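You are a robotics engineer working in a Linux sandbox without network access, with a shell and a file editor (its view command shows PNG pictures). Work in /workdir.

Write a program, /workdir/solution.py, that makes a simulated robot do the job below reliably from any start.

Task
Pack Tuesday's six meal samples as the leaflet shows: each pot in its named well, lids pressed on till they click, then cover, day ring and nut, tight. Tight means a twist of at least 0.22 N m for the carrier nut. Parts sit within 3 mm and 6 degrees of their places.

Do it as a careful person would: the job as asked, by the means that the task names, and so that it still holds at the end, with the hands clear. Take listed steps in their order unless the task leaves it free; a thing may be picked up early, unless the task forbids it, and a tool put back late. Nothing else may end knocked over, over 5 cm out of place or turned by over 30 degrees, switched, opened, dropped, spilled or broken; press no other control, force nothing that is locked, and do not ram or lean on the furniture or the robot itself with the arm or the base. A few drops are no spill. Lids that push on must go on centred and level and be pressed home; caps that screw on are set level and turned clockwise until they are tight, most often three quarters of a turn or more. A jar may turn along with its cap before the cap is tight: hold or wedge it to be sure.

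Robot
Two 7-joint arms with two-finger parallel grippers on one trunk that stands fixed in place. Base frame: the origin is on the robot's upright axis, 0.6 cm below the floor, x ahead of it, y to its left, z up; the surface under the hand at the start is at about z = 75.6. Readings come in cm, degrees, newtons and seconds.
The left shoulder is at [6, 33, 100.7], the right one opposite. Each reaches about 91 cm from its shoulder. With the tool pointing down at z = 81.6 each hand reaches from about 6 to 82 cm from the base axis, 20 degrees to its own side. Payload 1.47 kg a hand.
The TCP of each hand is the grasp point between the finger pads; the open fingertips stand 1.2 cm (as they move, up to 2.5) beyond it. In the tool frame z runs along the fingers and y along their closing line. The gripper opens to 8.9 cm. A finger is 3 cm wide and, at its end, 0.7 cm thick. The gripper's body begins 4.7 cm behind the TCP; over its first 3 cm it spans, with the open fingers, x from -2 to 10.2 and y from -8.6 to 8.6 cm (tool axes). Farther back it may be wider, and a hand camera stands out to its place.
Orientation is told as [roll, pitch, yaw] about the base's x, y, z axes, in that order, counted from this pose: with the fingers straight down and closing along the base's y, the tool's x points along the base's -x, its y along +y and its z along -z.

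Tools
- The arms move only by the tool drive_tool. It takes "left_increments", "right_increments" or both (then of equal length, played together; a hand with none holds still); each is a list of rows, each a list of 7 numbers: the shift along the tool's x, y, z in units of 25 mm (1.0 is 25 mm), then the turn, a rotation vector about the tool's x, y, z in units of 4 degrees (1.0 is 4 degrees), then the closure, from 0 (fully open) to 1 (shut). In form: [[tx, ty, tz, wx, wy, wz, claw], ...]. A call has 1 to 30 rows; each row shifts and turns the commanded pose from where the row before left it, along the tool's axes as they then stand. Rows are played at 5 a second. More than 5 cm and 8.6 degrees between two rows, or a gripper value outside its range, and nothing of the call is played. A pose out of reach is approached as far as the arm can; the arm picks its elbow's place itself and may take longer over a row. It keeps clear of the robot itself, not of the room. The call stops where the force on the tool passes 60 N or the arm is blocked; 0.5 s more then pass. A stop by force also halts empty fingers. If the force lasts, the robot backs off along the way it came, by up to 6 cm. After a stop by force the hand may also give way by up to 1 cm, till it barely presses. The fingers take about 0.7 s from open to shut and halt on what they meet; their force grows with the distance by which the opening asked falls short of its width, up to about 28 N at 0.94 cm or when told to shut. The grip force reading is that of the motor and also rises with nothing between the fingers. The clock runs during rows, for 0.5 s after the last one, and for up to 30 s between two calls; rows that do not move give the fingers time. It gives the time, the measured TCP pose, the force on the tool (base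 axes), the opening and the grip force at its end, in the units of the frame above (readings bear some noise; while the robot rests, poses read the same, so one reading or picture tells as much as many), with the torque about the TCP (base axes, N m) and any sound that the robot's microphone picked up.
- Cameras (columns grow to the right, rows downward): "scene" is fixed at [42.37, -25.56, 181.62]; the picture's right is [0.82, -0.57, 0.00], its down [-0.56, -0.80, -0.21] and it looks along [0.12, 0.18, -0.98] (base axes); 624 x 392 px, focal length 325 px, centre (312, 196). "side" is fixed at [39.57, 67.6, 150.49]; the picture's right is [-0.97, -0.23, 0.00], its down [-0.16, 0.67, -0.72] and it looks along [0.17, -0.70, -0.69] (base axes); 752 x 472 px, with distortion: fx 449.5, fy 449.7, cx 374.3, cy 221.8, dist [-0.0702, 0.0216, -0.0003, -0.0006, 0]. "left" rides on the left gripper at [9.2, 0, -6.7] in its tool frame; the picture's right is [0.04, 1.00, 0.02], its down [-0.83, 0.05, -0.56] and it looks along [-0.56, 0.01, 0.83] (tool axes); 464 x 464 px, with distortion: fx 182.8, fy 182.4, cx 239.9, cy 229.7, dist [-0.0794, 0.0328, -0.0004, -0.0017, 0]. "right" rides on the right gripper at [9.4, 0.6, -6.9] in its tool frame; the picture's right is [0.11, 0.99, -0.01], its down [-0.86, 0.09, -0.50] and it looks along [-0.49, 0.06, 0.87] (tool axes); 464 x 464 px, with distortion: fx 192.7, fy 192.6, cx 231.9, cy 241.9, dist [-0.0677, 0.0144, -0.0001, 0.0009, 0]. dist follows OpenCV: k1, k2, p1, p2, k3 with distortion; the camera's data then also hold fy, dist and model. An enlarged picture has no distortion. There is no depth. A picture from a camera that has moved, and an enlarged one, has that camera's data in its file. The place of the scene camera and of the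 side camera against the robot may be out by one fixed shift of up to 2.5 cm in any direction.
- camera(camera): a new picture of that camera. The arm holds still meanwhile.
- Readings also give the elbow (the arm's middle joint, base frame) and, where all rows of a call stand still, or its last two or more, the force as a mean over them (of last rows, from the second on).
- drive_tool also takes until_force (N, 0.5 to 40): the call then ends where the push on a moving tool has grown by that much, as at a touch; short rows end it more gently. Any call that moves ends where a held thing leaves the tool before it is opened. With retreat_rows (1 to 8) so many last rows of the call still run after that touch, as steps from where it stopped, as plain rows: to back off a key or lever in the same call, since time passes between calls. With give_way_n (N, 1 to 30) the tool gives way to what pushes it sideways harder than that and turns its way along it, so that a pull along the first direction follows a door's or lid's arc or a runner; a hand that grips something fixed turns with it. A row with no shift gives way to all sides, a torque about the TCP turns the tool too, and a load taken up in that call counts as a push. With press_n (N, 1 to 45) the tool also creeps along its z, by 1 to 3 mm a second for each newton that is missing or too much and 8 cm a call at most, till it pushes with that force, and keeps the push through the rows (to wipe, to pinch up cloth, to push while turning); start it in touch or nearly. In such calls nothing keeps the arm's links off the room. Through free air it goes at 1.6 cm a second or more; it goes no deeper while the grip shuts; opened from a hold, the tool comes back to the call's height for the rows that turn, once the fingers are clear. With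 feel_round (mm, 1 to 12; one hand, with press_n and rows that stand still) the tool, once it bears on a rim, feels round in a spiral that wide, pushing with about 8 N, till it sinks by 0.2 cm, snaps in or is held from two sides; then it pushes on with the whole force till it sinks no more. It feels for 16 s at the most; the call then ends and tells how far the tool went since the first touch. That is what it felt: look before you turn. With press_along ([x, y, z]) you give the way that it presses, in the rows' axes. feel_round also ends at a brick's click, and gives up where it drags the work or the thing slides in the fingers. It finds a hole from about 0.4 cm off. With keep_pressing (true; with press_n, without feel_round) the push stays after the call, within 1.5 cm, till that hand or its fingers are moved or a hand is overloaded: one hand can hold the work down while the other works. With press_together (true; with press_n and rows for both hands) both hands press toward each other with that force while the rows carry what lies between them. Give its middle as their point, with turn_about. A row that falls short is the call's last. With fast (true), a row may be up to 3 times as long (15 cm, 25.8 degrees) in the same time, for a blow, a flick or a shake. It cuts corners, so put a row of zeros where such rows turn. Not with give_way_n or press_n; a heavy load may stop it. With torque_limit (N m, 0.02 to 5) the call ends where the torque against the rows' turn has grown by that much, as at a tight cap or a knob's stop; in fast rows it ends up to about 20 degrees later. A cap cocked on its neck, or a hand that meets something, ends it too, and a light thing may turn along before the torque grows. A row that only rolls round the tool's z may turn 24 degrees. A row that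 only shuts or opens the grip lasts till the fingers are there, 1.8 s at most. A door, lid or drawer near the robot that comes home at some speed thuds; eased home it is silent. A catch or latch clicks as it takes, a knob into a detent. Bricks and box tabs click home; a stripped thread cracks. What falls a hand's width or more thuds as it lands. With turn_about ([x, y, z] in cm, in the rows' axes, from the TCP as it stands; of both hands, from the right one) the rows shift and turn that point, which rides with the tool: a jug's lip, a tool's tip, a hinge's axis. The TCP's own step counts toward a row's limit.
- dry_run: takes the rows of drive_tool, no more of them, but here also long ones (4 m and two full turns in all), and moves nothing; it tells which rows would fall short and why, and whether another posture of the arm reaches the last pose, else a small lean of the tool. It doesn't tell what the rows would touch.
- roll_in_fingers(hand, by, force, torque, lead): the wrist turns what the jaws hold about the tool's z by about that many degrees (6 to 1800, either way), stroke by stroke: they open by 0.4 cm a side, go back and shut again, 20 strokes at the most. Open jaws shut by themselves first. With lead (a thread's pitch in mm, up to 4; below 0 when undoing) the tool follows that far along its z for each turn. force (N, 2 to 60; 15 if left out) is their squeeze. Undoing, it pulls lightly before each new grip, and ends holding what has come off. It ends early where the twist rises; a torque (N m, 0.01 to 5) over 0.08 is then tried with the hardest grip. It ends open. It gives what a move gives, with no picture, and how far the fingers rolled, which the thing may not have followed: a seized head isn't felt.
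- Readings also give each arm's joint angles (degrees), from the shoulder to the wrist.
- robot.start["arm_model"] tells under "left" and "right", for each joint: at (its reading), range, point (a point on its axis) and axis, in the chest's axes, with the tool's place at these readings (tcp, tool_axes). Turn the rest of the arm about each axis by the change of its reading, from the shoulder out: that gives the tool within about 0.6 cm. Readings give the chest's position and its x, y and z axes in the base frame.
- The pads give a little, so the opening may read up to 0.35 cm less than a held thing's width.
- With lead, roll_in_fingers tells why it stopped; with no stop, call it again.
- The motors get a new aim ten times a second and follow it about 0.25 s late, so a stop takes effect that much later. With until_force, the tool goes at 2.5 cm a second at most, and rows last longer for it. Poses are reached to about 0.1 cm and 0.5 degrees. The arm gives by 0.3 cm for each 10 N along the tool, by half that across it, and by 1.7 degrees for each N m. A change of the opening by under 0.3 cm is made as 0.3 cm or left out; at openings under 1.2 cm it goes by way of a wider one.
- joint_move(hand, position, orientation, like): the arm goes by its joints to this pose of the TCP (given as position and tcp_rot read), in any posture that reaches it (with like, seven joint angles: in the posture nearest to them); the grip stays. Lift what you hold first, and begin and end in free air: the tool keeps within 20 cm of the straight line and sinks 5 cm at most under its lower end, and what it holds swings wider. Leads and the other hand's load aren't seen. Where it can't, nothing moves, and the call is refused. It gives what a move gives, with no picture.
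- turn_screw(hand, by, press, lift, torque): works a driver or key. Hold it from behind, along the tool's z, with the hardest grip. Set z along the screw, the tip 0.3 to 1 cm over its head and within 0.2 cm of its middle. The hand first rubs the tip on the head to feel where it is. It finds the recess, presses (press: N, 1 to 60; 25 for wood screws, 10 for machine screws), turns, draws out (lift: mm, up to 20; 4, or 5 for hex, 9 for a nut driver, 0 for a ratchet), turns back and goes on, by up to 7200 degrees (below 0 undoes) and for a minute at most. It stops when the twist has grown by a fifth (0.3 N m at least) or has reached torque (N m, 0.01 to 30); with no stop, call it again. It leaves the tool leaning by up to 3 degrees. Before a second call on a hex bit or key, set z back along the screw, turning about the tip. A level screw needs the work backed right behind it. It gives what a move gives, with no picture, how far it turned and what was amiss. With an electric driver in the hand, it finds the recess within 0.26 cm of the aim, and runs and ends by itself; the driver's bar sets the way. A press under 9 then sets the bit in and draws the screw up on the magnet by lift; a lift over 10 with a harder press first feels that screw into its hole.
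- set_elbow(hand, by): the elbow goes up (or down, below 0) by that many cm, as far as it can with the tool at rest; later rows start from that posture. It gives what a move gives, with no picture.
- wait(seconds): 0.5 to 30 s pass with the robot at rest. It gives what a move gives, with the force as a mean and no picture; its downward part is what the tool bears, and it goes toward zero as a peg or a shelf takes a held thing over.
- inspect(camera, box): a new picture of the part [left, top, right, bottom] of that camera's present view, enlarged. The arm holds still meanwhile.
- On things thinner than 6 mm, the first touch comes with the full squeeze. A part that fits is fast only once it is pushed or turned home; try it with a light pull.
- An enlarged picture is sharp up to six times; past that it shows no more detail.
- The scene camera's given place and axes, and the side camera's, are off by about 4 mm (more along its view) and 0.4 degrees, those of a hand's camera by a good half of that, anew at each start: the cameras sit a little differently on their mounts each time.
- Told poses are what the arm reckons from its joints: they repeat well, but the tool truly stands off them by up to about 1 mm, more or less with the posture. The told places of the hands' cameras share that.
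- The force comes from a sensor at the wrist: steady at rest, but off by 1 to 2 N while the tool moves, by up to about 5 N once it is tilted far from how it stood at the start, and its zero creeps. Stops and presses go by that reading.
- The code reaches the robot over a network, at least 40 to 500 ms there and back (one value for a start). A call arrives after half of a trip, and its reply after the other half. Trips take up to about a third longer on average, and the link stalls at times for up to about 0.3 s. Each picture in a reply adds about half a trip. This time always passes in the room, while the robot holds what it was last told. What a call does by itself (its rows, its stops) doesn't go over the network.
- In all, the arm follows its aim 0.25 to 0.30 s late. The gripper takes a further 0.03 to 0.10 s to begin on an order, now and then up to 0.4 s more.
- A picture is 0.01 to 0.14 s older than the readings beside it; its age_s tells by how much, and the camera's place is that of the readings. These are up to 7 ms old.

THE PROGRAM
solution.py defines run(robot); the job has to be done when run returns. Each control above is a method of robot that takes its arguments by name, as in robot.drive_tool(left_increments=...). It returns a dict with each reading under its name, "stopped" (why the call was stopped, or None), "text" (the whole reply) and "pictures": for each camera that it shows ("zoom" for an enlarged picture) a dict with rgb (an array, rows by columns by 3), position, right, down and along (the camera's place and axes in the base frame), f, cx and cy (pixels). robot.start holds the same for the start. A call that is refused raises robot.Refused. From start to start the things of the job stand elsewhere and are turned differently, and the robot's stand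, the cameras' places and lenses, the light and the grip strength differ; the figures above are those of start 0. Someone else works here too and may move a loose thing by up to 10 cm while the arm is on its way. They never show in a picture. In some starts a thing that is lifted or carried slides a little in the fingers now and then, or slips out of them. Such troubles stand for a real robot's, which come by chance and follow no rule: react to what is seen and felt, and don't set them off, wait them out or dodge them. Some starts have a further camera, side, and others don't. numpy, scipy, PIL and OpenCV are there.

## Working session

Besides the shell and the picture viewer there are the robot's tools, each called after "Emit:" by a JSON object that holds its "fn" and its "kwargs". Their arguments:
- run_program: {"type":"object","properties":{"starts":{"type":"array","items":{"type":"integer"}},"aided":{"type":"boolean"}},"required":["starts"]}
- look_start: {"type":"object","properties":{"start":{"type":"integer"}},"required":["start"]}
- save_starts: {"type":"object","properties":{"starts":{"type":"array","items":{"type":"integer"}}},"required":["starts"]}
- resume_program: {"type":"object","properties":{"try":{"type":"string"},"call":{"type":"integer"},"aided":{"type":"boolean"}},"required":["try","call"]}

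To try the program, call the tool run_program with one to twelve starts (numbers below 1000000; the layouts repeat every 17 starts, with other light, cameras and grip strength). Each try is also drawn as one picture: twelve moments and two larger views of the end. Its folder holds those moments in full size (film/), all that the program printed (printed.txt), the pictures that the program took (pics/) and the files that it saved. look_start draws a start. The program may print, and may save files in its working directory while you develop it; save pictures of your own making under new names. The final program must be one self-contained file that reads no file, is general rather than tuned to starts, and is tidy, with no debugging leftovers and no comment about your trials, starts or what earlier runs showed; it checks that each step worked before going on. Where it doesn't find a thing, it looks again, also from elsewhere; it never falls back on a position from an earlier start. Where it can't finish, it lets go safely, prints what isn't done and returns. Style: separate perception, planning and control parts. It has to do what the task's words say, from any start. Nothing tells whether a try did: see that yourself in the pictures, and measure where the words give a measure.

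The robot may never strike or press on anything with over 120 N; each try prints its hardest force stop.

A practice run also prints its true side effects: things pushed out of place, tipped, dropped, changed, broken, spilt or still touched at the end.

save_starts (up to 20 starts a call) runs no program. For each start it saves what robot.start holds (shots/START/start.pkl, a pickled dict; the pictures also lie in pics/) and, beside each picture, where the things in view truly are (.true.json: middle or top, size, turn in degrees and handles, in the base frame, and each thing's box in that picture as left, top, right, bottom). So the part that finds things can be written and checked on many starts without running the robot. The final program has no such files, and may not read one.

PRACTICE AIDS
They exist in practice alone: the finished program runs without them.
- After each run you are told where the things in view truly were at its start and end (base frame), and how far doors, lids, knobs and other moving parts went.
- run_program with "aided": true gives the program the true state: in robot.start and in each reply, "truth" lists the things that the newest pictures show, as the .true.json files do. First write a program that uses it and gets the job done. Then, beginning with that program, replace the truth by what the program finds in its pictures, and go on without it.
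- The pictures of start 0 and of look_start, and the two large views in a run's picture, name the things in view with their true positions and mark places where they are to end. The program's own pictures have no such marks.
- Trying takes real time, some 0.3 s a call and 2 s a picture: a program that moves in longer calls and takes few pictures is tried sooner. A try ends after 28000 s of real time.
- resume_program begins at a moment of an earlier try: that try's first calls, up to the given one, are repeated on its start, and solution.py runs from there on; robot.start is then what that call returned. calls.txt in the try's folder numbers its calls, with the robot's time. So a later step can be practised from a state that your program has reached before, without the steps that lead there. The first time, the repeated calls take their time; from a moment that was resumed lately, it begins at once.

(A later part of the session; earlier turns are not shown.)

```bash
cd /workdir && wc -l src/*.py dev/*.py && cat src/1_model.py src/2_vision.py
```

```text
   321 src/1_model.py
   215 src/2_vision.py
   200 src/3_survey.py
   353 src/4_plan.py
   162 src/6_control.py
   419 src/8_job.py
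    23 dev/arm2.py
    58 dev/base.py
    14 dev/d1.py
    38 dev/d2.py
    27 dev/d3.py
     9 dev/d4.py
    21 dev/d5.py
    10 dev/d6.py
    11 dev/d7.py
    13 dev/d8.py
    69 dev/debug.py
    12 dev/e1.py
    44 dev/e2.py
    80 dev/e3.py
    39 dev/e4.py
    23 dev/e5.py
     8 dev/ed.py
    15 dev/f1.py
    15 dev/f2.py
    52 dev/fitlib.py
    23 dev/g1.py
    30 dev/lib.py
    12 dev/mont.py
    11 dev/nut.py
    27 dev/o1.py
    18 dev/p1.py
     7 dev/show.py
    11 dev/stats.py
     8 dev/t1.py
    13 dev/t2.py
     8 dev/t3.py
     9 dev/t4.py
    18 dev/t5.py
    10 dev/truthlist.py
    11 dev/v1.py
     9 dev/x1.py
  2476 total
"""Packs Tuesday's meal samples: six pots, six lids, the cover, the day ring and the nut.

Lengths are in cm, angles in degrees and forces in N, in the robot's base frame.
The file has five parts: models of the things, perception, planning, control and the job.
"""
import itertools
from dataclasses import dataclass, field, replace

import cv2
import numpy as np
from scipy import ndimage
from scipy.optimize import linear_sum_assignment
from scipy.spatial.transform import Rotation

# ======================================================================================
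# Models of the things
# ======================================================================================

UP = np.array([0.0, 0.0, 1.0])
POTS = ("peas", "stew", "soup", "berries", "carrots", "mash")  # in the leaflet's order
NEAR, FAR, ALL = 1, -1, 0  # the half of a rim that a camera sees as an edge


class Setback(Exception):
    """A step didn't go as planned; the robot looks at everything anew before it goes on."""


def kind_of(name):
    return "pot" if name in POTS else name.split()[-1]


def lid_step(pot):
    return f"lid on the {pot}"


def unit(vectors):
    return vectors / np.maximum(np.linalg.norm(vectors, axis=-1, keepdims=True), 1e-9)


def rotation(vector):
    return Rotation.from_rotvec(vector, degrees=True).as_matrix()


def heading(angle):
    """Level unit vectors at these angles from the base's x."""
    angle = np.radians(angle)
    return np.stack([np.cos(angle), np.sin(angle), np.zeros_like(angle)], -1)


def bearing(vector):
    return np.degrees(np.arctan2(vector[..., 1], vector[..., 0]))


def level_distance(a, b):
    return np.linalg.norm(np.asarray(a)[..., :2] - np.asarray(b)[..., :2], axis=-1)


def angle_between(a, b):
    return np.degrees(np.arccos(np.clip(a @ b, -1, 1)))


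@dataclass(frozen=True)
class Shape:
    """A round part at its nominal size; heights count from its underside."""
    stack: tuple  # the cylinders that it fills: (radius, bottom, top); the last is gripped
    face: tuple   # the coloured disc that is seen from above: (radius, height)
    rims: tuple   # its sharp circles: (radius, height, visible half)
    tips: tuple   # how high the fingertips may stand in a grasp, the surest first


SHAPES = {
    "pot": Shape(((2.64, 0.0, 5.9),), (2.5, 5.65),
                 ((2.5, 5.9, ALL), (2.5, 5.4, ALL), (2.64, 2.2, NEAR), (2.645, 3.9, NEAR),
                  (2.59, 0.08, NEAR)), (3.0, 4.3)),
    "lid": Shape(((3.0, 0.0, 1.63),), (2.95, 1.55),
                 ((2.88, 1.63, ALL), (3.0, 1.5, NEAR), (3.0, 0.0, NEAR)), (0.35, 0.7, 1.12)),
    "cover": Shape(((7.6, 0.0, 0.4), (1.68, 0.4, 1.9)), (7.59, 0.4),
                   ((7.59, 0.4, ALL), (1.68, 1.9, ALL), (0.49, 1.9, ALL)), (0.7,)),
    "ring": Shape(((2.64, 0.0, 1.3),), (2.58, 1.25),
                  ((2.53, 1.3, ALL), (2.64, 1.18, NEAR), (2.64, 0.03, NEAR), (0.59, 1.3, ALL)), (0.3, 0.65)),
    "nut": Shape(((1.66, 0.0, 1.9),), (1.6, 1.85),
                 ((1.53, 1.9, ALL), (1.62, 0.5, NEAR), (0.46, 1.9, ALL)), (0.4, 1.15)),
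}


def rim_samples(base, axes, rims, count=48):
    """Points on coaxial circles, as rows of: point, outward normal, tangent, visible half."""
    ring = heading(np.arange(count) * 360 / count)
    outward, tangent = ring @ axes.T, np.cross(UP, ring) @ axes.T
    return np.vstack([
        np.column_stack([base + height * axes[:, 2] + radius * outward, outward, tangent,
                         np.full(count, half)]) for radius, height, half in rims])


@dataclass
class Cylinder:
    base: np.ndarray
    axis: np.ndarray
    radius: float
    height: float

    def distance(self, points):
        """Distance of the points from the surface, below zero inside."""
        offset = points - self.base
        along = offset @ self.axis
        out = np.sqrt(np.maximum((offset * offset).sum(-1) - along ** 2, 0)) - self.radius
        over = np.abs(along - self.height / 2) - self.height / 2
        return (np.hypot(np.maximum(out, 0), np.maximum(over, 0))
                + np.minimum(np.maximum(out, over), 0))

    def shrunk(self, by):
        return Cylinder(self.base + by / 4 * self.axis, self.axis, self.radius - by, self.height - by / 2)

    def hides(self, points, eye):
        """Whether it stands between each point and the eye."""
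        start, ray = points - self.base, eye - points
        height, rise = start @ self.axis, ray @ self.axis + 1e-9
        ends = np.sort(np.stack([-height / rise, (self.height - height) / rise]), 0).clip(0, 1)
        start = start - height[..., None] * self.axis
        ray = ray - rise[..., None] * self.axis
        nearest = np.clip(-(start * ray).sum(-1) / ((ray * ray).sum(-1) + 1e-9), *ends)
        miss = np.linalg.norm(start + nearest[..., None] * ray, axis=-1)
        return (ends[1] > ends[0]) & (miss < self.radius + 0.05)


@dataclass
class Box:
    """An upright block, turned about the vertical."""
    centre: np.ndarray
    yaw: float
    half: np.ndarray

    def __post_init__(self):
        self.axes = rotation(self.yaw * UP)

    def distance(self, points):
        out = np.abs((points - self.centre) @ self.axes) - self.half
        return np.linalg.norm(np.maximum(out, 0), axis=-1) + np.minimum(out.max(-1), 0)

    def hides(self, points, eye):
        start, ray = (points - self.centre) @ self.axes, (eye - points) @ self.axes + 1e-9
        ends = np.sort(np.stack([-self.half - start, self.half - start]) / ray, 0)
        return ends[0].max(-1).clip(0, 1) < ends[1].min(-1).clip(0, 1)


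@dataclass(eq=False)
class Part:
    name: str
    kind: str
    scale: float
    base: np.ndarray  # the middle of its underside
    axes: np.ndarray = field(default_factory=lambda: np.eye(3))

    @property
    def shape(self):
        return SHAPES[self.kind]

    @property
    def axis(self):
        return self.axes[:, 2]

    @property
    def lean(self):
        return angle_between(self.axis, UP)

    @property
    def radius(self):
        return self.shape.stack[0][0] * self.scale

    @property
    def height(self):
        return self.shape.stack[-1][2] * self.scale

    @property
    def grip_width(self):
        return 2 * self.shape.stack[-1][0] * self.scale

    @property
    def middle(self):
        return self.base + self.axis * self.height / 2

    @property
    def top(self):
        return self.base + self.axis * self.height

    def rims(self):
        return rim_samples(self.base, self.axes, [
            (r * self.scale, h * self.scale, half) for r, h, half in self.shape.rims])

    def solids(self):
        return [Cylinder(self.base + self.axis * low * self.scale, self.axis, r * self.scale,
                         (high - low) * self.scale) for r, low, high in self.shape.stack]

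    def moved(self, shift, turn=np.eye(3), pivot=np.zeros(3)):
        return replace(self, base=turn @ (self.base - pivot) + pivot + shift, axes=turn @ self.axes)

    def upright_at(self, base):
        return replace(self, base=np.array(base, float), axes=np.eye(3))


@dataclass
class Carrier:
    """The plate with its six wells and its post; heights count from the top of the plate."""
    centre: np.ndarray
    yaw: float  # towards the first well
    scale: float
    names: tuple = ()  # of the wells, counter-clockwise

    PLATE_RADIUS, PLATE_HEIGHT = 11.0, 1.22
    WELL_CIRCLE, WELL_INSIDE, WELL_OUTSIDE, WELL_HEIGHT = 7.28, 2.717, 3.212, 1.42
    POST_RADIUS, SHOULDER, ROD_RADIUS, ROD_TOP = 0.92, 6.47, 0.4, 11.32
    WELL_FACE = (2.97, 1.2)  # the circle that a well's wall makes from above: radius, height

    @property
    def table(self):
        return self.centre[2] - self.PLATE_HEIGHT * self.scale

    def wells(self):
        return self.centre + self.WELL_CIRCLE * self.scale * heading(self.yaw + 60 * np.arange(6))

    def well(self, name):
        return self.wells()[self.names.index(name)]

    def on_post(self, height):
        return self.centre + UP * height * self.scale

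    def rims(self):
        inside, outside, top = self.scale * np.array(
            [self.WELL_INSIDE, self.WELL_OUTSIDE, self.WELL_HEIGHT])
        rims = [(outside, top, FAR), (outside, 0, NEAR), (inside, 0.88 * top, NEAR), (inside, 0, FAR)]
        return np.vstack([rim_samples(well, np.eye(3), rims, 36) for well in self.wells()])

    def post(self):
        k = self.scale
        return [Cylinder(self.centre, UP, self.POST_RADIUS * k, self.SHOULDER * k),
                Cylinder(self.centre, UP, self.ROD_RADIUS * k, self.ROD_TOP * k)]

    def solids(self):
        k = self.scale
        plate = Cylinder(self.on_post(-self.PLATE_HEIGHT), UP, self.PLATE_RADIUS * k,
                         self.PLATE_HEIGHT * k)
        return [plate] + self.post() + [
            Cylinder(well, UP, self.WELL_OUTSIDE * k, self.WELL_HEIGHT * k) for well in self.wells()]


@dataclass
class Tray:
    centre: np.ndarray  # of its underside
    yaw: float
    scale: float
    half: np.ndarray    # from its centre to its rim, along and across

    HALF_SIZE, FLOOR_HEIGHT, RIM_HEIGHT = np.array([17.85, 12.75]), 0.52, 1.5

    def corners(self):
        signs = np.array([[1, 1, 0], [1, -1, 0], [-1, 1, 0], [-1, -1, 0]])
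        return self.centre + signs * np.r_[self.half, 0] @ rotation(self.yaw * UP).T

    def floor(self):
        return Box(self.centre, self.yaw, np.r_[self.half, self.FLOOR_HEIGHT * self.scale])

    def rim(self):
        """Its sloping walls, each as two steps."""
        (a, b), top = self.half, self.RIM_HEIGHT * self.scale
        return [Box(self.centre + side * (out + 0.6 - thick) * heading(self.yaw + turn), self.yaw + turn,
                    np.array([thick, length + 0.5, height]))
                for turn, out, length in ((0, a, b), (90, b, a)) for side in (-1, 1)
                for thick, height in ((0.4, 0.67 * top), (0.27, top))]


@dataclass
class Cart:
    front: np.ndarray  # a point on the front edge of its top
    yaw: float

    SHELF_DEPTH, SHELF_HEIGHT = 35.8, 14.1  # the lip of the shelf on which the leaflet stands

    def top(self):
        return Box(self.front + 25 * heading(self.yaw) - 10 * UP, self.yaw, np.array([26.0, 60.0, 10.0]))

    def shelf(self):
        """The space that the shelf and the leaflet take up."""
        centre = self.front + (self.SHELF_DEPTH + 9.7) * heading(self.yaw) + (self.SHELF_HEIGHT + 29) * UP
        return Box(centre, self.yaw, np.array([10.0, 32.0, 30.0]))


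@dataclass
class Scene:
    """What the robot believes about the things before it."""
    carrier: Carrier
    cart: Cart
    trays: list = field(default_factory=list)
    loose: list = field(default_factory=list)   # the parts that are not packed
    packed: dict = field(default_factory=dict)  # the parts in the carrier, by their step

    def with_carrier_moved(self, shift, turn):
        centre, turning = self.carrier.centre, rotation(turn * UP)
        return replace(
            self, carrier=replace(self.carrier, centre=centre + shift, yaw=self.carrier.yaw + turn),
            packed={step: part.moved(shift, turning, centre) for step, part in self.packed.items()})

    def floor_under(self, point):
        place = np.r_[point[:2], self.carrier.table]
        on_tray = any(tray.floor().distance(place) < 0 for tray in self.trays)
        return place + UP * on_tray * Tray.FLOOR_HEIGHT * self.carrier.scale

    def part_solids(self, without=()):
        parts = [part for part in [*self.loose, *self.packed.values()] if part not in without]
        return [solid for part in parts for solid in part.solids()]

    def things(self, without=()):
        """The cylinders of the carrier and of the parts."""
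        return self.carrier.solids() + self.part_solids(without)

    def obstacles(self, without=()):
        """All that a hand keeps clear of; the cart's top is lowered to let fingertips near it."""
        top = self.cart.top()
        return [replace(top, centre=top.centre - 0.5 * UP), self.cart.shelf(), *self.things(without),
                *(side for tray in self.trays for side in tray.rim())]


# ======================================================================================
# Perception
# ======================================================================================

class View:
    """A picture and its camera; error is the camera's shift and turn on its mount."""

    def __init__(self, picture, error=np.zeros(6), hand=()):
        self.picture = picture
        self.hand = list(hand)  # the solids of the hand that carries the camera
        axes = np.column_stack([picture[key] for key in ("right", "down", "along")])
        self.eye = np.asarray(picture["position"]) + axes @ error[:3]
        self.axes = axes @ rotation(error[3:])
        self.size = np.array(picture["rgb"].shape[1::-1])
        self.blurred = {}

    def corrected(self, error):
        return View(self.picture, error, self.hand)

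    def project(self, points):
        data = self.picture
        local = (points - self.eye) @ self.axes
        depth = np.maximum(local[..., 2], 0.01)
        x, y = np.clip(local[..., 0] / depth, -2, 2), np.clip(local[..., 1] / depth, -2, 2)
        if data.get("dist") is not None:
            k1, k2, p1, p2, k3 = data["dist"]
            r2 = np.minimum(x * x + y * y, 3.0)
            gain = 1 + r2 * (k1 + r2 * (k2 + r2 * k3))
            x, y = (x * gain + 2 * p1 * x * y + p2 * (r2 + 2 * x * x),
                    y * gain + p1 * (r2 + 2 * y * y) + 2 * p2 * x * y)
        return np.stack([data["f"] * x + data["cx"], data.get("fy", data["f"]) * y + data["cy"]], -1)

    def shows(self, points, blockers=()):
        pixels = self.project(points)
        seen = ((pixels > 3) & (pixels < self.size - 3)).all(-1)
        for solid in [*self.hand, *blockers]:
            seen &= ~solid.hides(points, self.eye)
        return seen

    def sample(self, pixels, blur=0.5):
        """The colours at a two-dimensional array of pixel places."""
        if blur not in self.blurred:
            self.blurred[blur] = cv2.GaussianBlur(np.asarray(self.picture["rgb"], np.float32), (0, 0), blur)
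        pixels = (pixels - 0.5).astype(np.float32)
        return cv2.remap(self.blurred[blur], pixels[..., 0], pixels[..., 1], cv2.INTER_LINEAR,
                         borderMode=cv2.BORDER_REPLICATE)

    def pixels_per_cm(self, point):
        return self.picture["f"] / max((point - self.eye) @ self.axes[:, 2], 5.0)

    def edges_across(self, pixels, normals, span):
        """The strongest edges within span of each pixel: their offsets and their weights."""
        steps = np.arange(-np.ceil(span) - 2, np.ceil(span) + 2.1, 0.5)
        profile = self.sample(pixels[:, None] + normals[:, None] * steps[:, None], 0.7)
        slope = np.linalg.norm(ndimage.gaussian_filter1d(profile, 1.3, axis=1, order=1), axis=2)
        before, here, after = slope[:, 3:-5], slope[:, 4:-4], slope[:, 5:-3]
        strength = here / (1.0 + profile[:, 4:-4].mean(2) / 60) * ((here > before) & (here >= after))
        offset = steps[4:-4] + 0.25 * (before - after) / np.minimum(before - 2 * here + after, -1e-6)
        best = np.argsort(-strength, axis=1)[:, :4]
        strength = np.take_along_axis(strength, best, 1)
        return np.take_along_axis(offset, best, 1), strength ** 3 / (1 + strength ** 3)


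@dataclass
class Fit:
    values: np.ndarray
    support: float  # the share of the visible rim points that lie on an edge
    count: int      # how many rim points were visible


def visible_rims(view, samples, blockers):
    facing = (unit(view.eye - samples[:, :3]) * samples[:, 3:6]).sum(1)
    half = samples[:, 9]
    return ((half == ALL) | (facing * half > 0.03)) & view.shows(samples[:, :3], blockers)


def fit_rims(views, model, spread, search, blockers=(), mount_spread=None):
    """Draws a model's rims onto the edges in the views, from up to `search` cm away.

    model(values) gives the rim samples; the values start at zero and have this prior spread.
    With mount_spread, the camera's error on its mount is fitted as six further values.
    """
    size = len(spread)
    spread = np.r_[spread, [] if mount_spread is None else mount_spread]
    values = np.zeros(len(spread))
    nudges = np.vstack([0 * spread, np.diag(spread * 1e-3)])
    support, count = 0.0, 0
    for stage, reach in enumerate([*np.geomspace(search, 0.12, 5), 0.08]):
        trials = [model(trial[:size]) for trial in values + nudges]
        if stage % 3 == 0:
            visible = [visible_rims(view, trials[0], blockers) for view in views]
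        rows = []
        for view, seen in zip(views, visible):
            if not seen.any():
                continue
            cameras = [view if mount_spread is None else view.corrected(trial[size:])
                       for trial in values + nudges]
            samples = trials[0][seen]
            pixels = np.stack([c.project(t[seen, :3]) for c, t in zip(cameras, trials)])
            along = cameras[0].project(samples[:, :3] + 0.01 * samples[:, 6:9]) - pixels[0]
            normals = unit(along[:, ::-1] * [1, -1])
            span = max(reach * view.pixels_per_cm(samples[:, :3].mean(0)), 2.0)
            slopes = ((pixels[1:] - pixels[0]) * normals).sum(2).T * 1e3
            offsets, weights = view.edges_across(pixels[0], normals, span)
            rows.append((slopes / span, offsets / span, weights))
        if not rows:
            return Fit(values, 0.0, 0)
        slopes, offsets, weights = (np.vstack(column) for column in zip(*rows))
        step = np.zeros(len(spread))
        for width in (0.6, 0.5, 0.4, 0.33, 0.33):
            match = weights * np.exp(-0.5 * ((offsets - (slopes @ step)[:, None]) / width) ** 2)
            total = match.sum(1)
            target = (match * offsets).sum(1) / (total + 1e-9)
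            weighted = slopes.T * (total / (total + 0.3) / width ** 2)
            step = np.linalg.solve(weighted @ slopes + np.eye(len(spread)),
                                   weighted @ target - values / spread)
        values = values + step * spread
        on_edge = np.abs(offsets - (slopes @ step)[:, None]) < 0.7
        support, count = float((weights * on_edge).max(1).mean()), len(weights)
    return Fit(values, support, count)


class TopView:
    """A view redrawn as a map of the level plane through `middle`; rows run along x."""
    STEP = 0.2

    def __init__(self, view, middle, reach, blockers=()):
        xs, ys = (np.arange(-half, half, self.STEP) for half in np.broadcast_to(reach, 2))
        self.points = middle + np.stack(np.meshgrid(xs, ys, [0.0], indexing="ij"), -1)[:, :, 0]
        blur = max(0.5, 0.4 * self.STEP * view.pixels_per_cm(middle))
        self.colours = view.sample(view.project(self.points), min(blur, 2.5))
        coarse = view.shows(self.points[2::4, 2::4], blockers).astype(np.float32)
        self.seen = cv2.resize(coarse, (len(ys), len(xs)), interpolation=cv2.INTER_NEAREST)
        smooth = cv2.GaussianBlur(self.colours, (0, 0), 0.7)
        dx, dy = np.gradient(smooth, axis=(0, 1))
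        floor = (1.0 + smooth.mean(2) / 35) ** 2
        weight = self.seen / ((dx * dx + dy * dy).sum(2) + floor)
        # The strength of the edges, times the cosine and the sine of twice their direction.
        self.edges = (dx * dx - dy * dy).sum(2) * weight, 2 * (dx * dy).sum(2) * weight

    def circles(self, radius):
        """How much of a circle round each point is an edge, and how much of it is in view."""
        ticks = np.arange(-int(radius / self.STEP) - 3, int(radius / self.STEP) + 4) * self.STEP
        x, y = np.meshgrid(ticks, ticks, indexing="ij")
        ring = np.exp(-0.5 * ((np.hypot(x, y) - radius) / (0.5 * self.STEP)) ** 2)
        ring, twice = ring / ring.sum(), 2 * np.arctan2(y, x)

        def gather(image, kernel):
            return cv2.filter2D(image, -1, kernel, borderType=cv2.BORDER_CONSTANT)

        score = gather(self.edges[0], ring * np.cos(twice)) + gather(self.edges[1], ring * np.sin(twice))
        return score, gather(self.seen, ring)


def find_carrier(view, middle, reach, scales, tops=(Carrier.WELL_FACE,)):
    """The best place for the plate and a ring of six circles, each like one of `tops`."""
    plate_map = TopView(view, middle, reach)
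    top_maps = [TopView(view, middle + UP * height * np.mean(scales), reach) for _, height in tops]
    best = (-1.0, None)
    for scale in scales:
        plate = ndimage.maximum_filter(plate_map.circles(Carrier.PLATE_RADIUS * scale)[0], 3)
        wells = np.max([top_map.circles(radius * scale)[0]
                        for top_map, (radius, _) in zip(top_maps, tops)], 0)
        for yaw in range(0, 60, 2):
            shifts = Carrier(np.zeros(3), yaw, scale).wells()[:, :2] / TopView.STEP
            total = plate + sum(np.roll(wells, -shift, (0, 1)) for shift in shifts.round().astype(int))
            place = np.unravel_index(total.argmax(), total.shape)
            if total[place] / 7 > best[0]:
                best = (total[place] / 7, Carrier(plate_map.points[place], float(yaw), scale))
    return best


def fit_carrier(views, carrier, spread, search, blockers=(), mount_spread=None):
    """Fits the wells; spread is that of x, y, z, yaw and scale."""
    def varied(values):
        return replace(carrier, centre=carrier.centre + values[:3], yaw=carrier.yaw + values[3],
                       scale=carrier.scale + values[4])

    fit = fit_rims(views, lambda values: varied(values).rims(), spread, search,
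                   [*carrier.post(), *blockers], mount_spread)
    return varied(fit.values), fit


def sight_carrier(view, middle, reach):
    """The carrier as one view shows it, if its plate were as high as `middle`; or None."""
    score, carrier = find_carrier(view, middle, reach, np.arange(0.8, 1.17, 0.04))
    if score < 0.45:
        return None
    for search in (1.2, 0.5):
        carrier, _ = fit_carrier([view], carrier, [1, 1, 0.01, 3, 0.04], search)
    return carrier


def at_height(carrier, view, height):
    """The carrier that looks the same in this view, with its plate at another height."""
    ratio = (view.eye[2] - height) / (view.eye[2] - carrier.centre[2])
    return replace(carrier, centre=view.eye + ratio * (carrier.centre - view.eye), scale=ratio * carrier.scale)


def triangulate_carrier(views, sightings):
    """The carrier where the lines of sight to its sightings cross."""
    rays = [unit(seen.centre - view.eye) for view, seen in zip(views, sightings)]
    across = [np.eye(3) - np.outer(ray, ray) for ray in rays]
    centre = np.linalg.solve(sum(across), sum(a @ view.eye for a, view in zip(across, views)))
    return at_height(sightings[0], views[0], centre[2])


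def calibrate_camera(views, carrier, height):
    """Fits the carrier, of known height, together with the error of the camera that took the views."""
    carrier = at_height(carrier, views[0], height)
    results = [fit_carrier(views, carrier, [1, 1, 0.005, 3, 0.04], search, mount_spread=[0.25] * 6)
               for search in (1.5, 0.8, 0.5)]
    return max(results, key=lambda result: result[1].support)
```

```bash
cd /workdir && cat src/3_survey.py
```

```text
def find_tray(views, middle, scale):
    """The tray near `middle`, from the dark line of its rim, and how clear that line is."""
    maps = [TopView(view, middle + UP * Tray.RIM_HEIGHT * scale, 32) for view in views]
    line = 0
    for top in maps:
        light = cv2.GaussianBlur(np.log(top.colours.mean(2) + 8), (0, 0), 0.7)
        darker = cv2.morphologyEx(light, cv2.MORPH_BLACKHAT, np.ones((7, 7)))
        line = line + top.seen * darker / (darker + 0.15)
    line /= np.maximum(sum(top.seen for top in maps), 1)
    size, best = len(line), (-1.0, None)
    for yaw in np.arange(-90, 90, 0.75):
        turn = cv2.getRotationMatrix2D((size / 2, size / 2), -yaw, 1)
        turned = cv2.warpAffine(line, turn, (size, size))
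        nominal = np.round(Tray.HALF_SIZE * scale / TopView.STEP).astype(int)
        ends, sides = cv2.blur(turned, (2 * nominal[1] - 9, 1)), cv2.blur(turned, (1, 2 * nominal[0] - 9))
        for a, b in itertools.product(*(2 * nominal[:, None] + [-1, 0, 1])):
            total = (np.roll(ends, a // 2, 0) + np.roll(ends, a // 2 - a, 0)
                     + np.roll(sides, b // 2, 1) + np.roll(sides, b // 2 - b, 1)) / 4
            place = np.unravel_index(total.argmax(), total.shape)
            if total[place] > best[0]:
                offset = np.r_[np.add(place, [a % 2 / 2, b % 2 / 2]) - size / 2, 0] * TopView.STEP
                best = (total[place], Tray(middle + rotation(yaw * UP) @ offset, yaw, scale,
                                           np.array([a, b]) / 2 * TopView.STEP))
    return best


def line_contrast(view, anchors, yaw, lengths):
    """For lines through the anchors, square to yaw: how much lighter their far side is."""
    points = anchors[:, None] + lengths[:, None] * heading(yaw + 90)
    pixels = view.project(points)
    normals = unit(view.project(points + 0.1 * heading(yaw + 90)) - pixels)[..., ::-1] * [-1, 1]
    before, after = (np.log(view.sample(pixels + side * normals, 1.0).mean(2) + 8) for side in (-1.5, 1.5))
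    inside = ((pixels > 3) & (pixels < view.size - 3)).all(-1)
    return (np.tanh((after - before) / 0.15) * inside).mean(1)


def find_cart(front_views, shelf_views, carrier, trays):
    """The cart, from the lines of its front edge and of its shelf's lip."""
    best = (-np.inf, None)
    for yaw in np.arange(-10, 10.1, 0.5):
        ahead = heading(yaw)
        fronts = carrier.on_post(-Carrier.PLATE_HEIGHT) - np.arange(9, 32, 0.15)[:, None] * ahead
        lips = fronts + Cart.SHELF_DEPTH * ahead + Cart.SHELF_HEIGHT * UP
        edge = sum(np.abs(line_contrast(view, fronts, yaw, np.arange(-42, 42, 1.5))) for view in front_views)
        lip = sum(line_contrast(view, lips, yaw, np.arange(-20, 20, 1.5)) for view in shelf_views)
        score = edge + 0.7 * ndimage.maximum_filter1d(lip, 3)
        for tray in trays:
            score[fronts @ ahead > (tray.corners() @ ahead).min() + 1.5] -= 1
        if score.max() > best[0]:
            best = (score.max(), Cart(fronts[score.argmax()], yaw))
    return best[1]


# Each colour as: redness, greenness against blue, and lightness against the grey round it.
COLOURS = {
    "peas": (0.01, 0.47, 0.10), "stew": (0.36, 0.12, 0.01), "soup": (0.62, 0.07, 0.14),
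    "berries": (0.12, -0.31, 0.03), "carrots": (0.56, 0.22, 0.20), "mash": (0.13, 0.16, 0.20),
    "lid": (-0.40, -0.32, 0.15), "cover": (0.04, 0.04, 0.20), "nut": (0.05, 0.04, -0.10),
    "Monday ring": (-0.45, 0.08, 0.10), "Tuesday ring": (0.38, 0.44, 0.21),
    "Wednesday ring": (0.42, -0.15, 0.18),
}


def colour_at(view, points):
    """The middling colour at these points, against the grey of their surroundings."""
    ticks = np.arange(-12, 12, 0.6)
    around = points.mean(0) + np.stack(np.meshgrid(ticks, ticks, [0.0]), -1)[:, :, 0]
    greys = np.log(view.sample(view.project(around), 1.5)[view.shows(around)] + 4)
    casts = greys - greys.mean(1, keepdims=True)
    off_grey = np.linalg.norm(casts - np.median(casts, 0), axis=1)
    cast = np.median(casts[off_grey <= np.median(off_grey)], 0)
    red, green, blue = rgb = np.median(view.sample(view.project(points[None]))[0] + 4, 0) / np.exp(cast)
    return np.array([(red - (green + blue) / 2) / rgb.max(), 0.866 * (green - blue) / rgb.max(),
                     0.25 * (np.log(rgb.max()) - np.median(greys))])


def mean_colour(views, points, blockers):
    seen = [(view, view.shows(points, blockers)) for view in views]
    colours = [colour_at(view, points[shown]) for view, shown in seen if shown.mean() > 0.4]
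    return np.mean(colours, 0) if colours else np.full(3, 9.0)


def colour_costs(colours, names):
    known = np.array([COLOURS[name] for name in names])
    return ((np.reshape(colours, (-1, 1, 3)) - known) ** 2).sum(2)


def well_colour(views, carrier, well):
    ring = carrier.scale * (3.03 * heading(np.arange(0, 360, 10.0)) + Carrier.WELL_HEIGHT * UP)
    return mean_colour(views, well + ring, carrier.post())


def name_wells(views, carrier):
    colours = [well_colour(views, carrier, well) for well in carrier.wells()]
    return tuple(POTS[index] for index in linear_sum_assignment(colour_costs(colours, POTS))[1])


def face_colour(views, part, blockers):
    radius, height = part.scale * np.array(part.shape.face)
    spots = np.vstack([share * radius * heading(np.arange(0, 360, 20.0)) for share in (0.45, 0.6, 0.75)])
    return mean_colour(views, part.base + (spots + height * UP) @ part.axes.T, blockers)


def fit_part(views, part, spread, search, blockers=(), axes=np.eye(3)):
    """Fits a part's rims; spread is that of its shifts along, and its turns about, the axes."""
    def varied(values):
        return part.moved(axes @ values[:3], rotation(axes @ values[3:]), part.middle)

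    fits = [fit_rims(views, lambda values: varied(values).rims(), spread, reach, blockers)
            for reach in {0.2, search}]
    fit = max(fits, key=lambda fit: fit.support)
    return varied(fit.values), fit


# How far a part may be from where it is thought to be: shifts along and turns about x, y, z.
STANDING = [0.5, 0.5, 0.02, 0.01, 0.01, 0.01]
SEATED = [0.1, 0.1, 0.05, 0.01, 0.01, 0.01]
ON_THREAD = [0.08, 0.08, 0.4, 0.01, 0.01, 0.01]
IN_HAND = [0.3, 0.05, 0.3, 0.5, 3.0, 0.5]  # in tool axes
UNSETTLED = [0.5, 0.5, 0.5, 5.0, 5.0, 5.0]
CLEAR_FIT, CLEAR_ASSEMBLY = 0.58, 0.5  # the supports from which on a fit is believed


def circle_places(views, middle, reach, radius, blockers=()):
    """Where the views agree on a level circle of this radius, the clearest first."""
    maps = [TopView(view, middle, reach, blockers) for view in views]
    scores, shares = zip(*(top.circles(radius) for top in maps))
    score = sum(ndimage.maximum_filter(one, 3) for one in scores) / np.maximum(sum(shares), 1.5)
    score = cv2.GaussianBlur(score, (0, 0), 0.7)
    peaks = (score == ndimage.maximum_filter(score, 11)) & (score > 0.25)
    return maps[0].points[peaks][np.argsort(-score[peaks])]


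def find_standing(views, scene, kind, names):
    """Those of the named parts of one kind that stand upright on a tray or on the cart."""
    scale, solids = scene.carrier.scale, scene.things()
    radius, height = scale * np.array(SHAPES[kind].face)
    middle = scene.carrier.on_post(Tray.FLOOR_HEIGHT - Carrier.PLATE_HEIGHT) + height * UP
    guesses = (Part(kind, kind, scale, scene.floor_under(place))
               for place in circle_places(views, middle, (28, 48), radius, [scene.cart.shelf()]))
    free = (part for part in guesses if all(solid.distance(part.middle) > 0.7 * radius for solid in solids))
    found, colours, doubts, blockers = [], [], [], [scene.cart.shelf(), *solids]
    for part in itertools.islice(free, len(names) + 9):
        near = [view for view in views if view.shows(part.top)]
        part, fit = fit_part(near, part, STANDING, 0.4, blockers)
        if fit.support > 0.45 and all(level_distance(part.base, other.base) > radius for other in found):
            found.append(part)
            colours.append(face_colour(near, part, blockers))
            doubts.append(0.3 * (1 - fit.support))
    costs = np.minimum(colour_costs(colours, names) + np.reshape(doubts, (-1, 1)), 0.25)
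    return [replace(found[i], name=names[j]) for i, j in zip(*linear_sum_assignment(costs))
            if costs[i, j] < 0.25]


def find_parts(views, scene, names):
    """Puts those of the named parts that the views show among the scene's loose parts."""
    for kind in ("cover", "pot", "lid", "ring", "nut"):
        if wanted := [name for name in names if kind_of(name) == kind]:
            scene.loose += find_standing(views, scene, kind, wanted)


def fit_assembly(views, scene, search, blockers=()):
    """The scene with the carrier, and all that is packed in it, where the views show them."""
    carrier, parts = scene.carrier, scene.packed.values()
    plate = [(Carrier.PLATE_RADIUS * carrier.scale, 0.0, FAR)]
    samples = np.vstack([carrier.rims(), rim_samples(carrier.centre, np.eye(3), plate, 120),
                         *(part.rims() for part in parts)])

    def model(values):
        turned = (samples[:, :9] - np.r_[carrier.centre, np.zeros(6)]).reshape(-1, 3)
        turned = (turned @ rotation(values[3] * UP).T).reshape(-1, 9)
        return np.column_stack([turned[:, :3] + carrier.centre + values[:3], turned[:, 3:], samples[:, 9]])

    cores = [solid.shrunk(0.2) for solid in scene.part_solids()]
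    fit = fit_rims(views, model, [0.5, 0.5, 0.005, 3], search, [*blockers, *carrier.post(), *cores])
    return scene.with_carrier_moved(np.r_[fit.values[:2], 0], fit.values[3]), fit


def find_assembly(view, scene):
    """Like fit_assembly, for a carrier that may have been moved and turned; or None."""
    fitted, fit = fit_assembly([view], scene, 0.6)
    if fit.support > CLEAR_ASSEMBLY:
        return fitted
    carrier = scene.carrier
    tops = (Carrier.WELL_FACE, SHAPES["pot"].face, (SHAPES["lid"].face[0], 6.3))
    _, seen = find_carrier(view, carrier.centre, 26, [carrier.scale], tops)
    options = []
    for turn in (seen.yaw - carrier.yaw + 30) % 60 - 30 + np.arange(-180, 180, 60):
        moved, fit = fit_assembly([view], scene.with_carrier_moved(seen.centre - carrier.centre, turn), 1.2)
        doubt = abs(turn) / 1000 - fit.support
        for name in POTS:
            if name not in moved.packed:
                doubt += colour_costs(well_colour([view], moved.carrier, moved.carrier.well(name)), [name]).item()
            elif lid_step(name) not in moved.packed:
                doubt += colour_costs(face_colour([view], moved.packed[name], ()), [name]).item()
        if fit.support > CLEAR_ASSEMBLY:
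            options.append((doubt, moved))
    return min(options, key=lambda option: option[0])[1] if options else None
```

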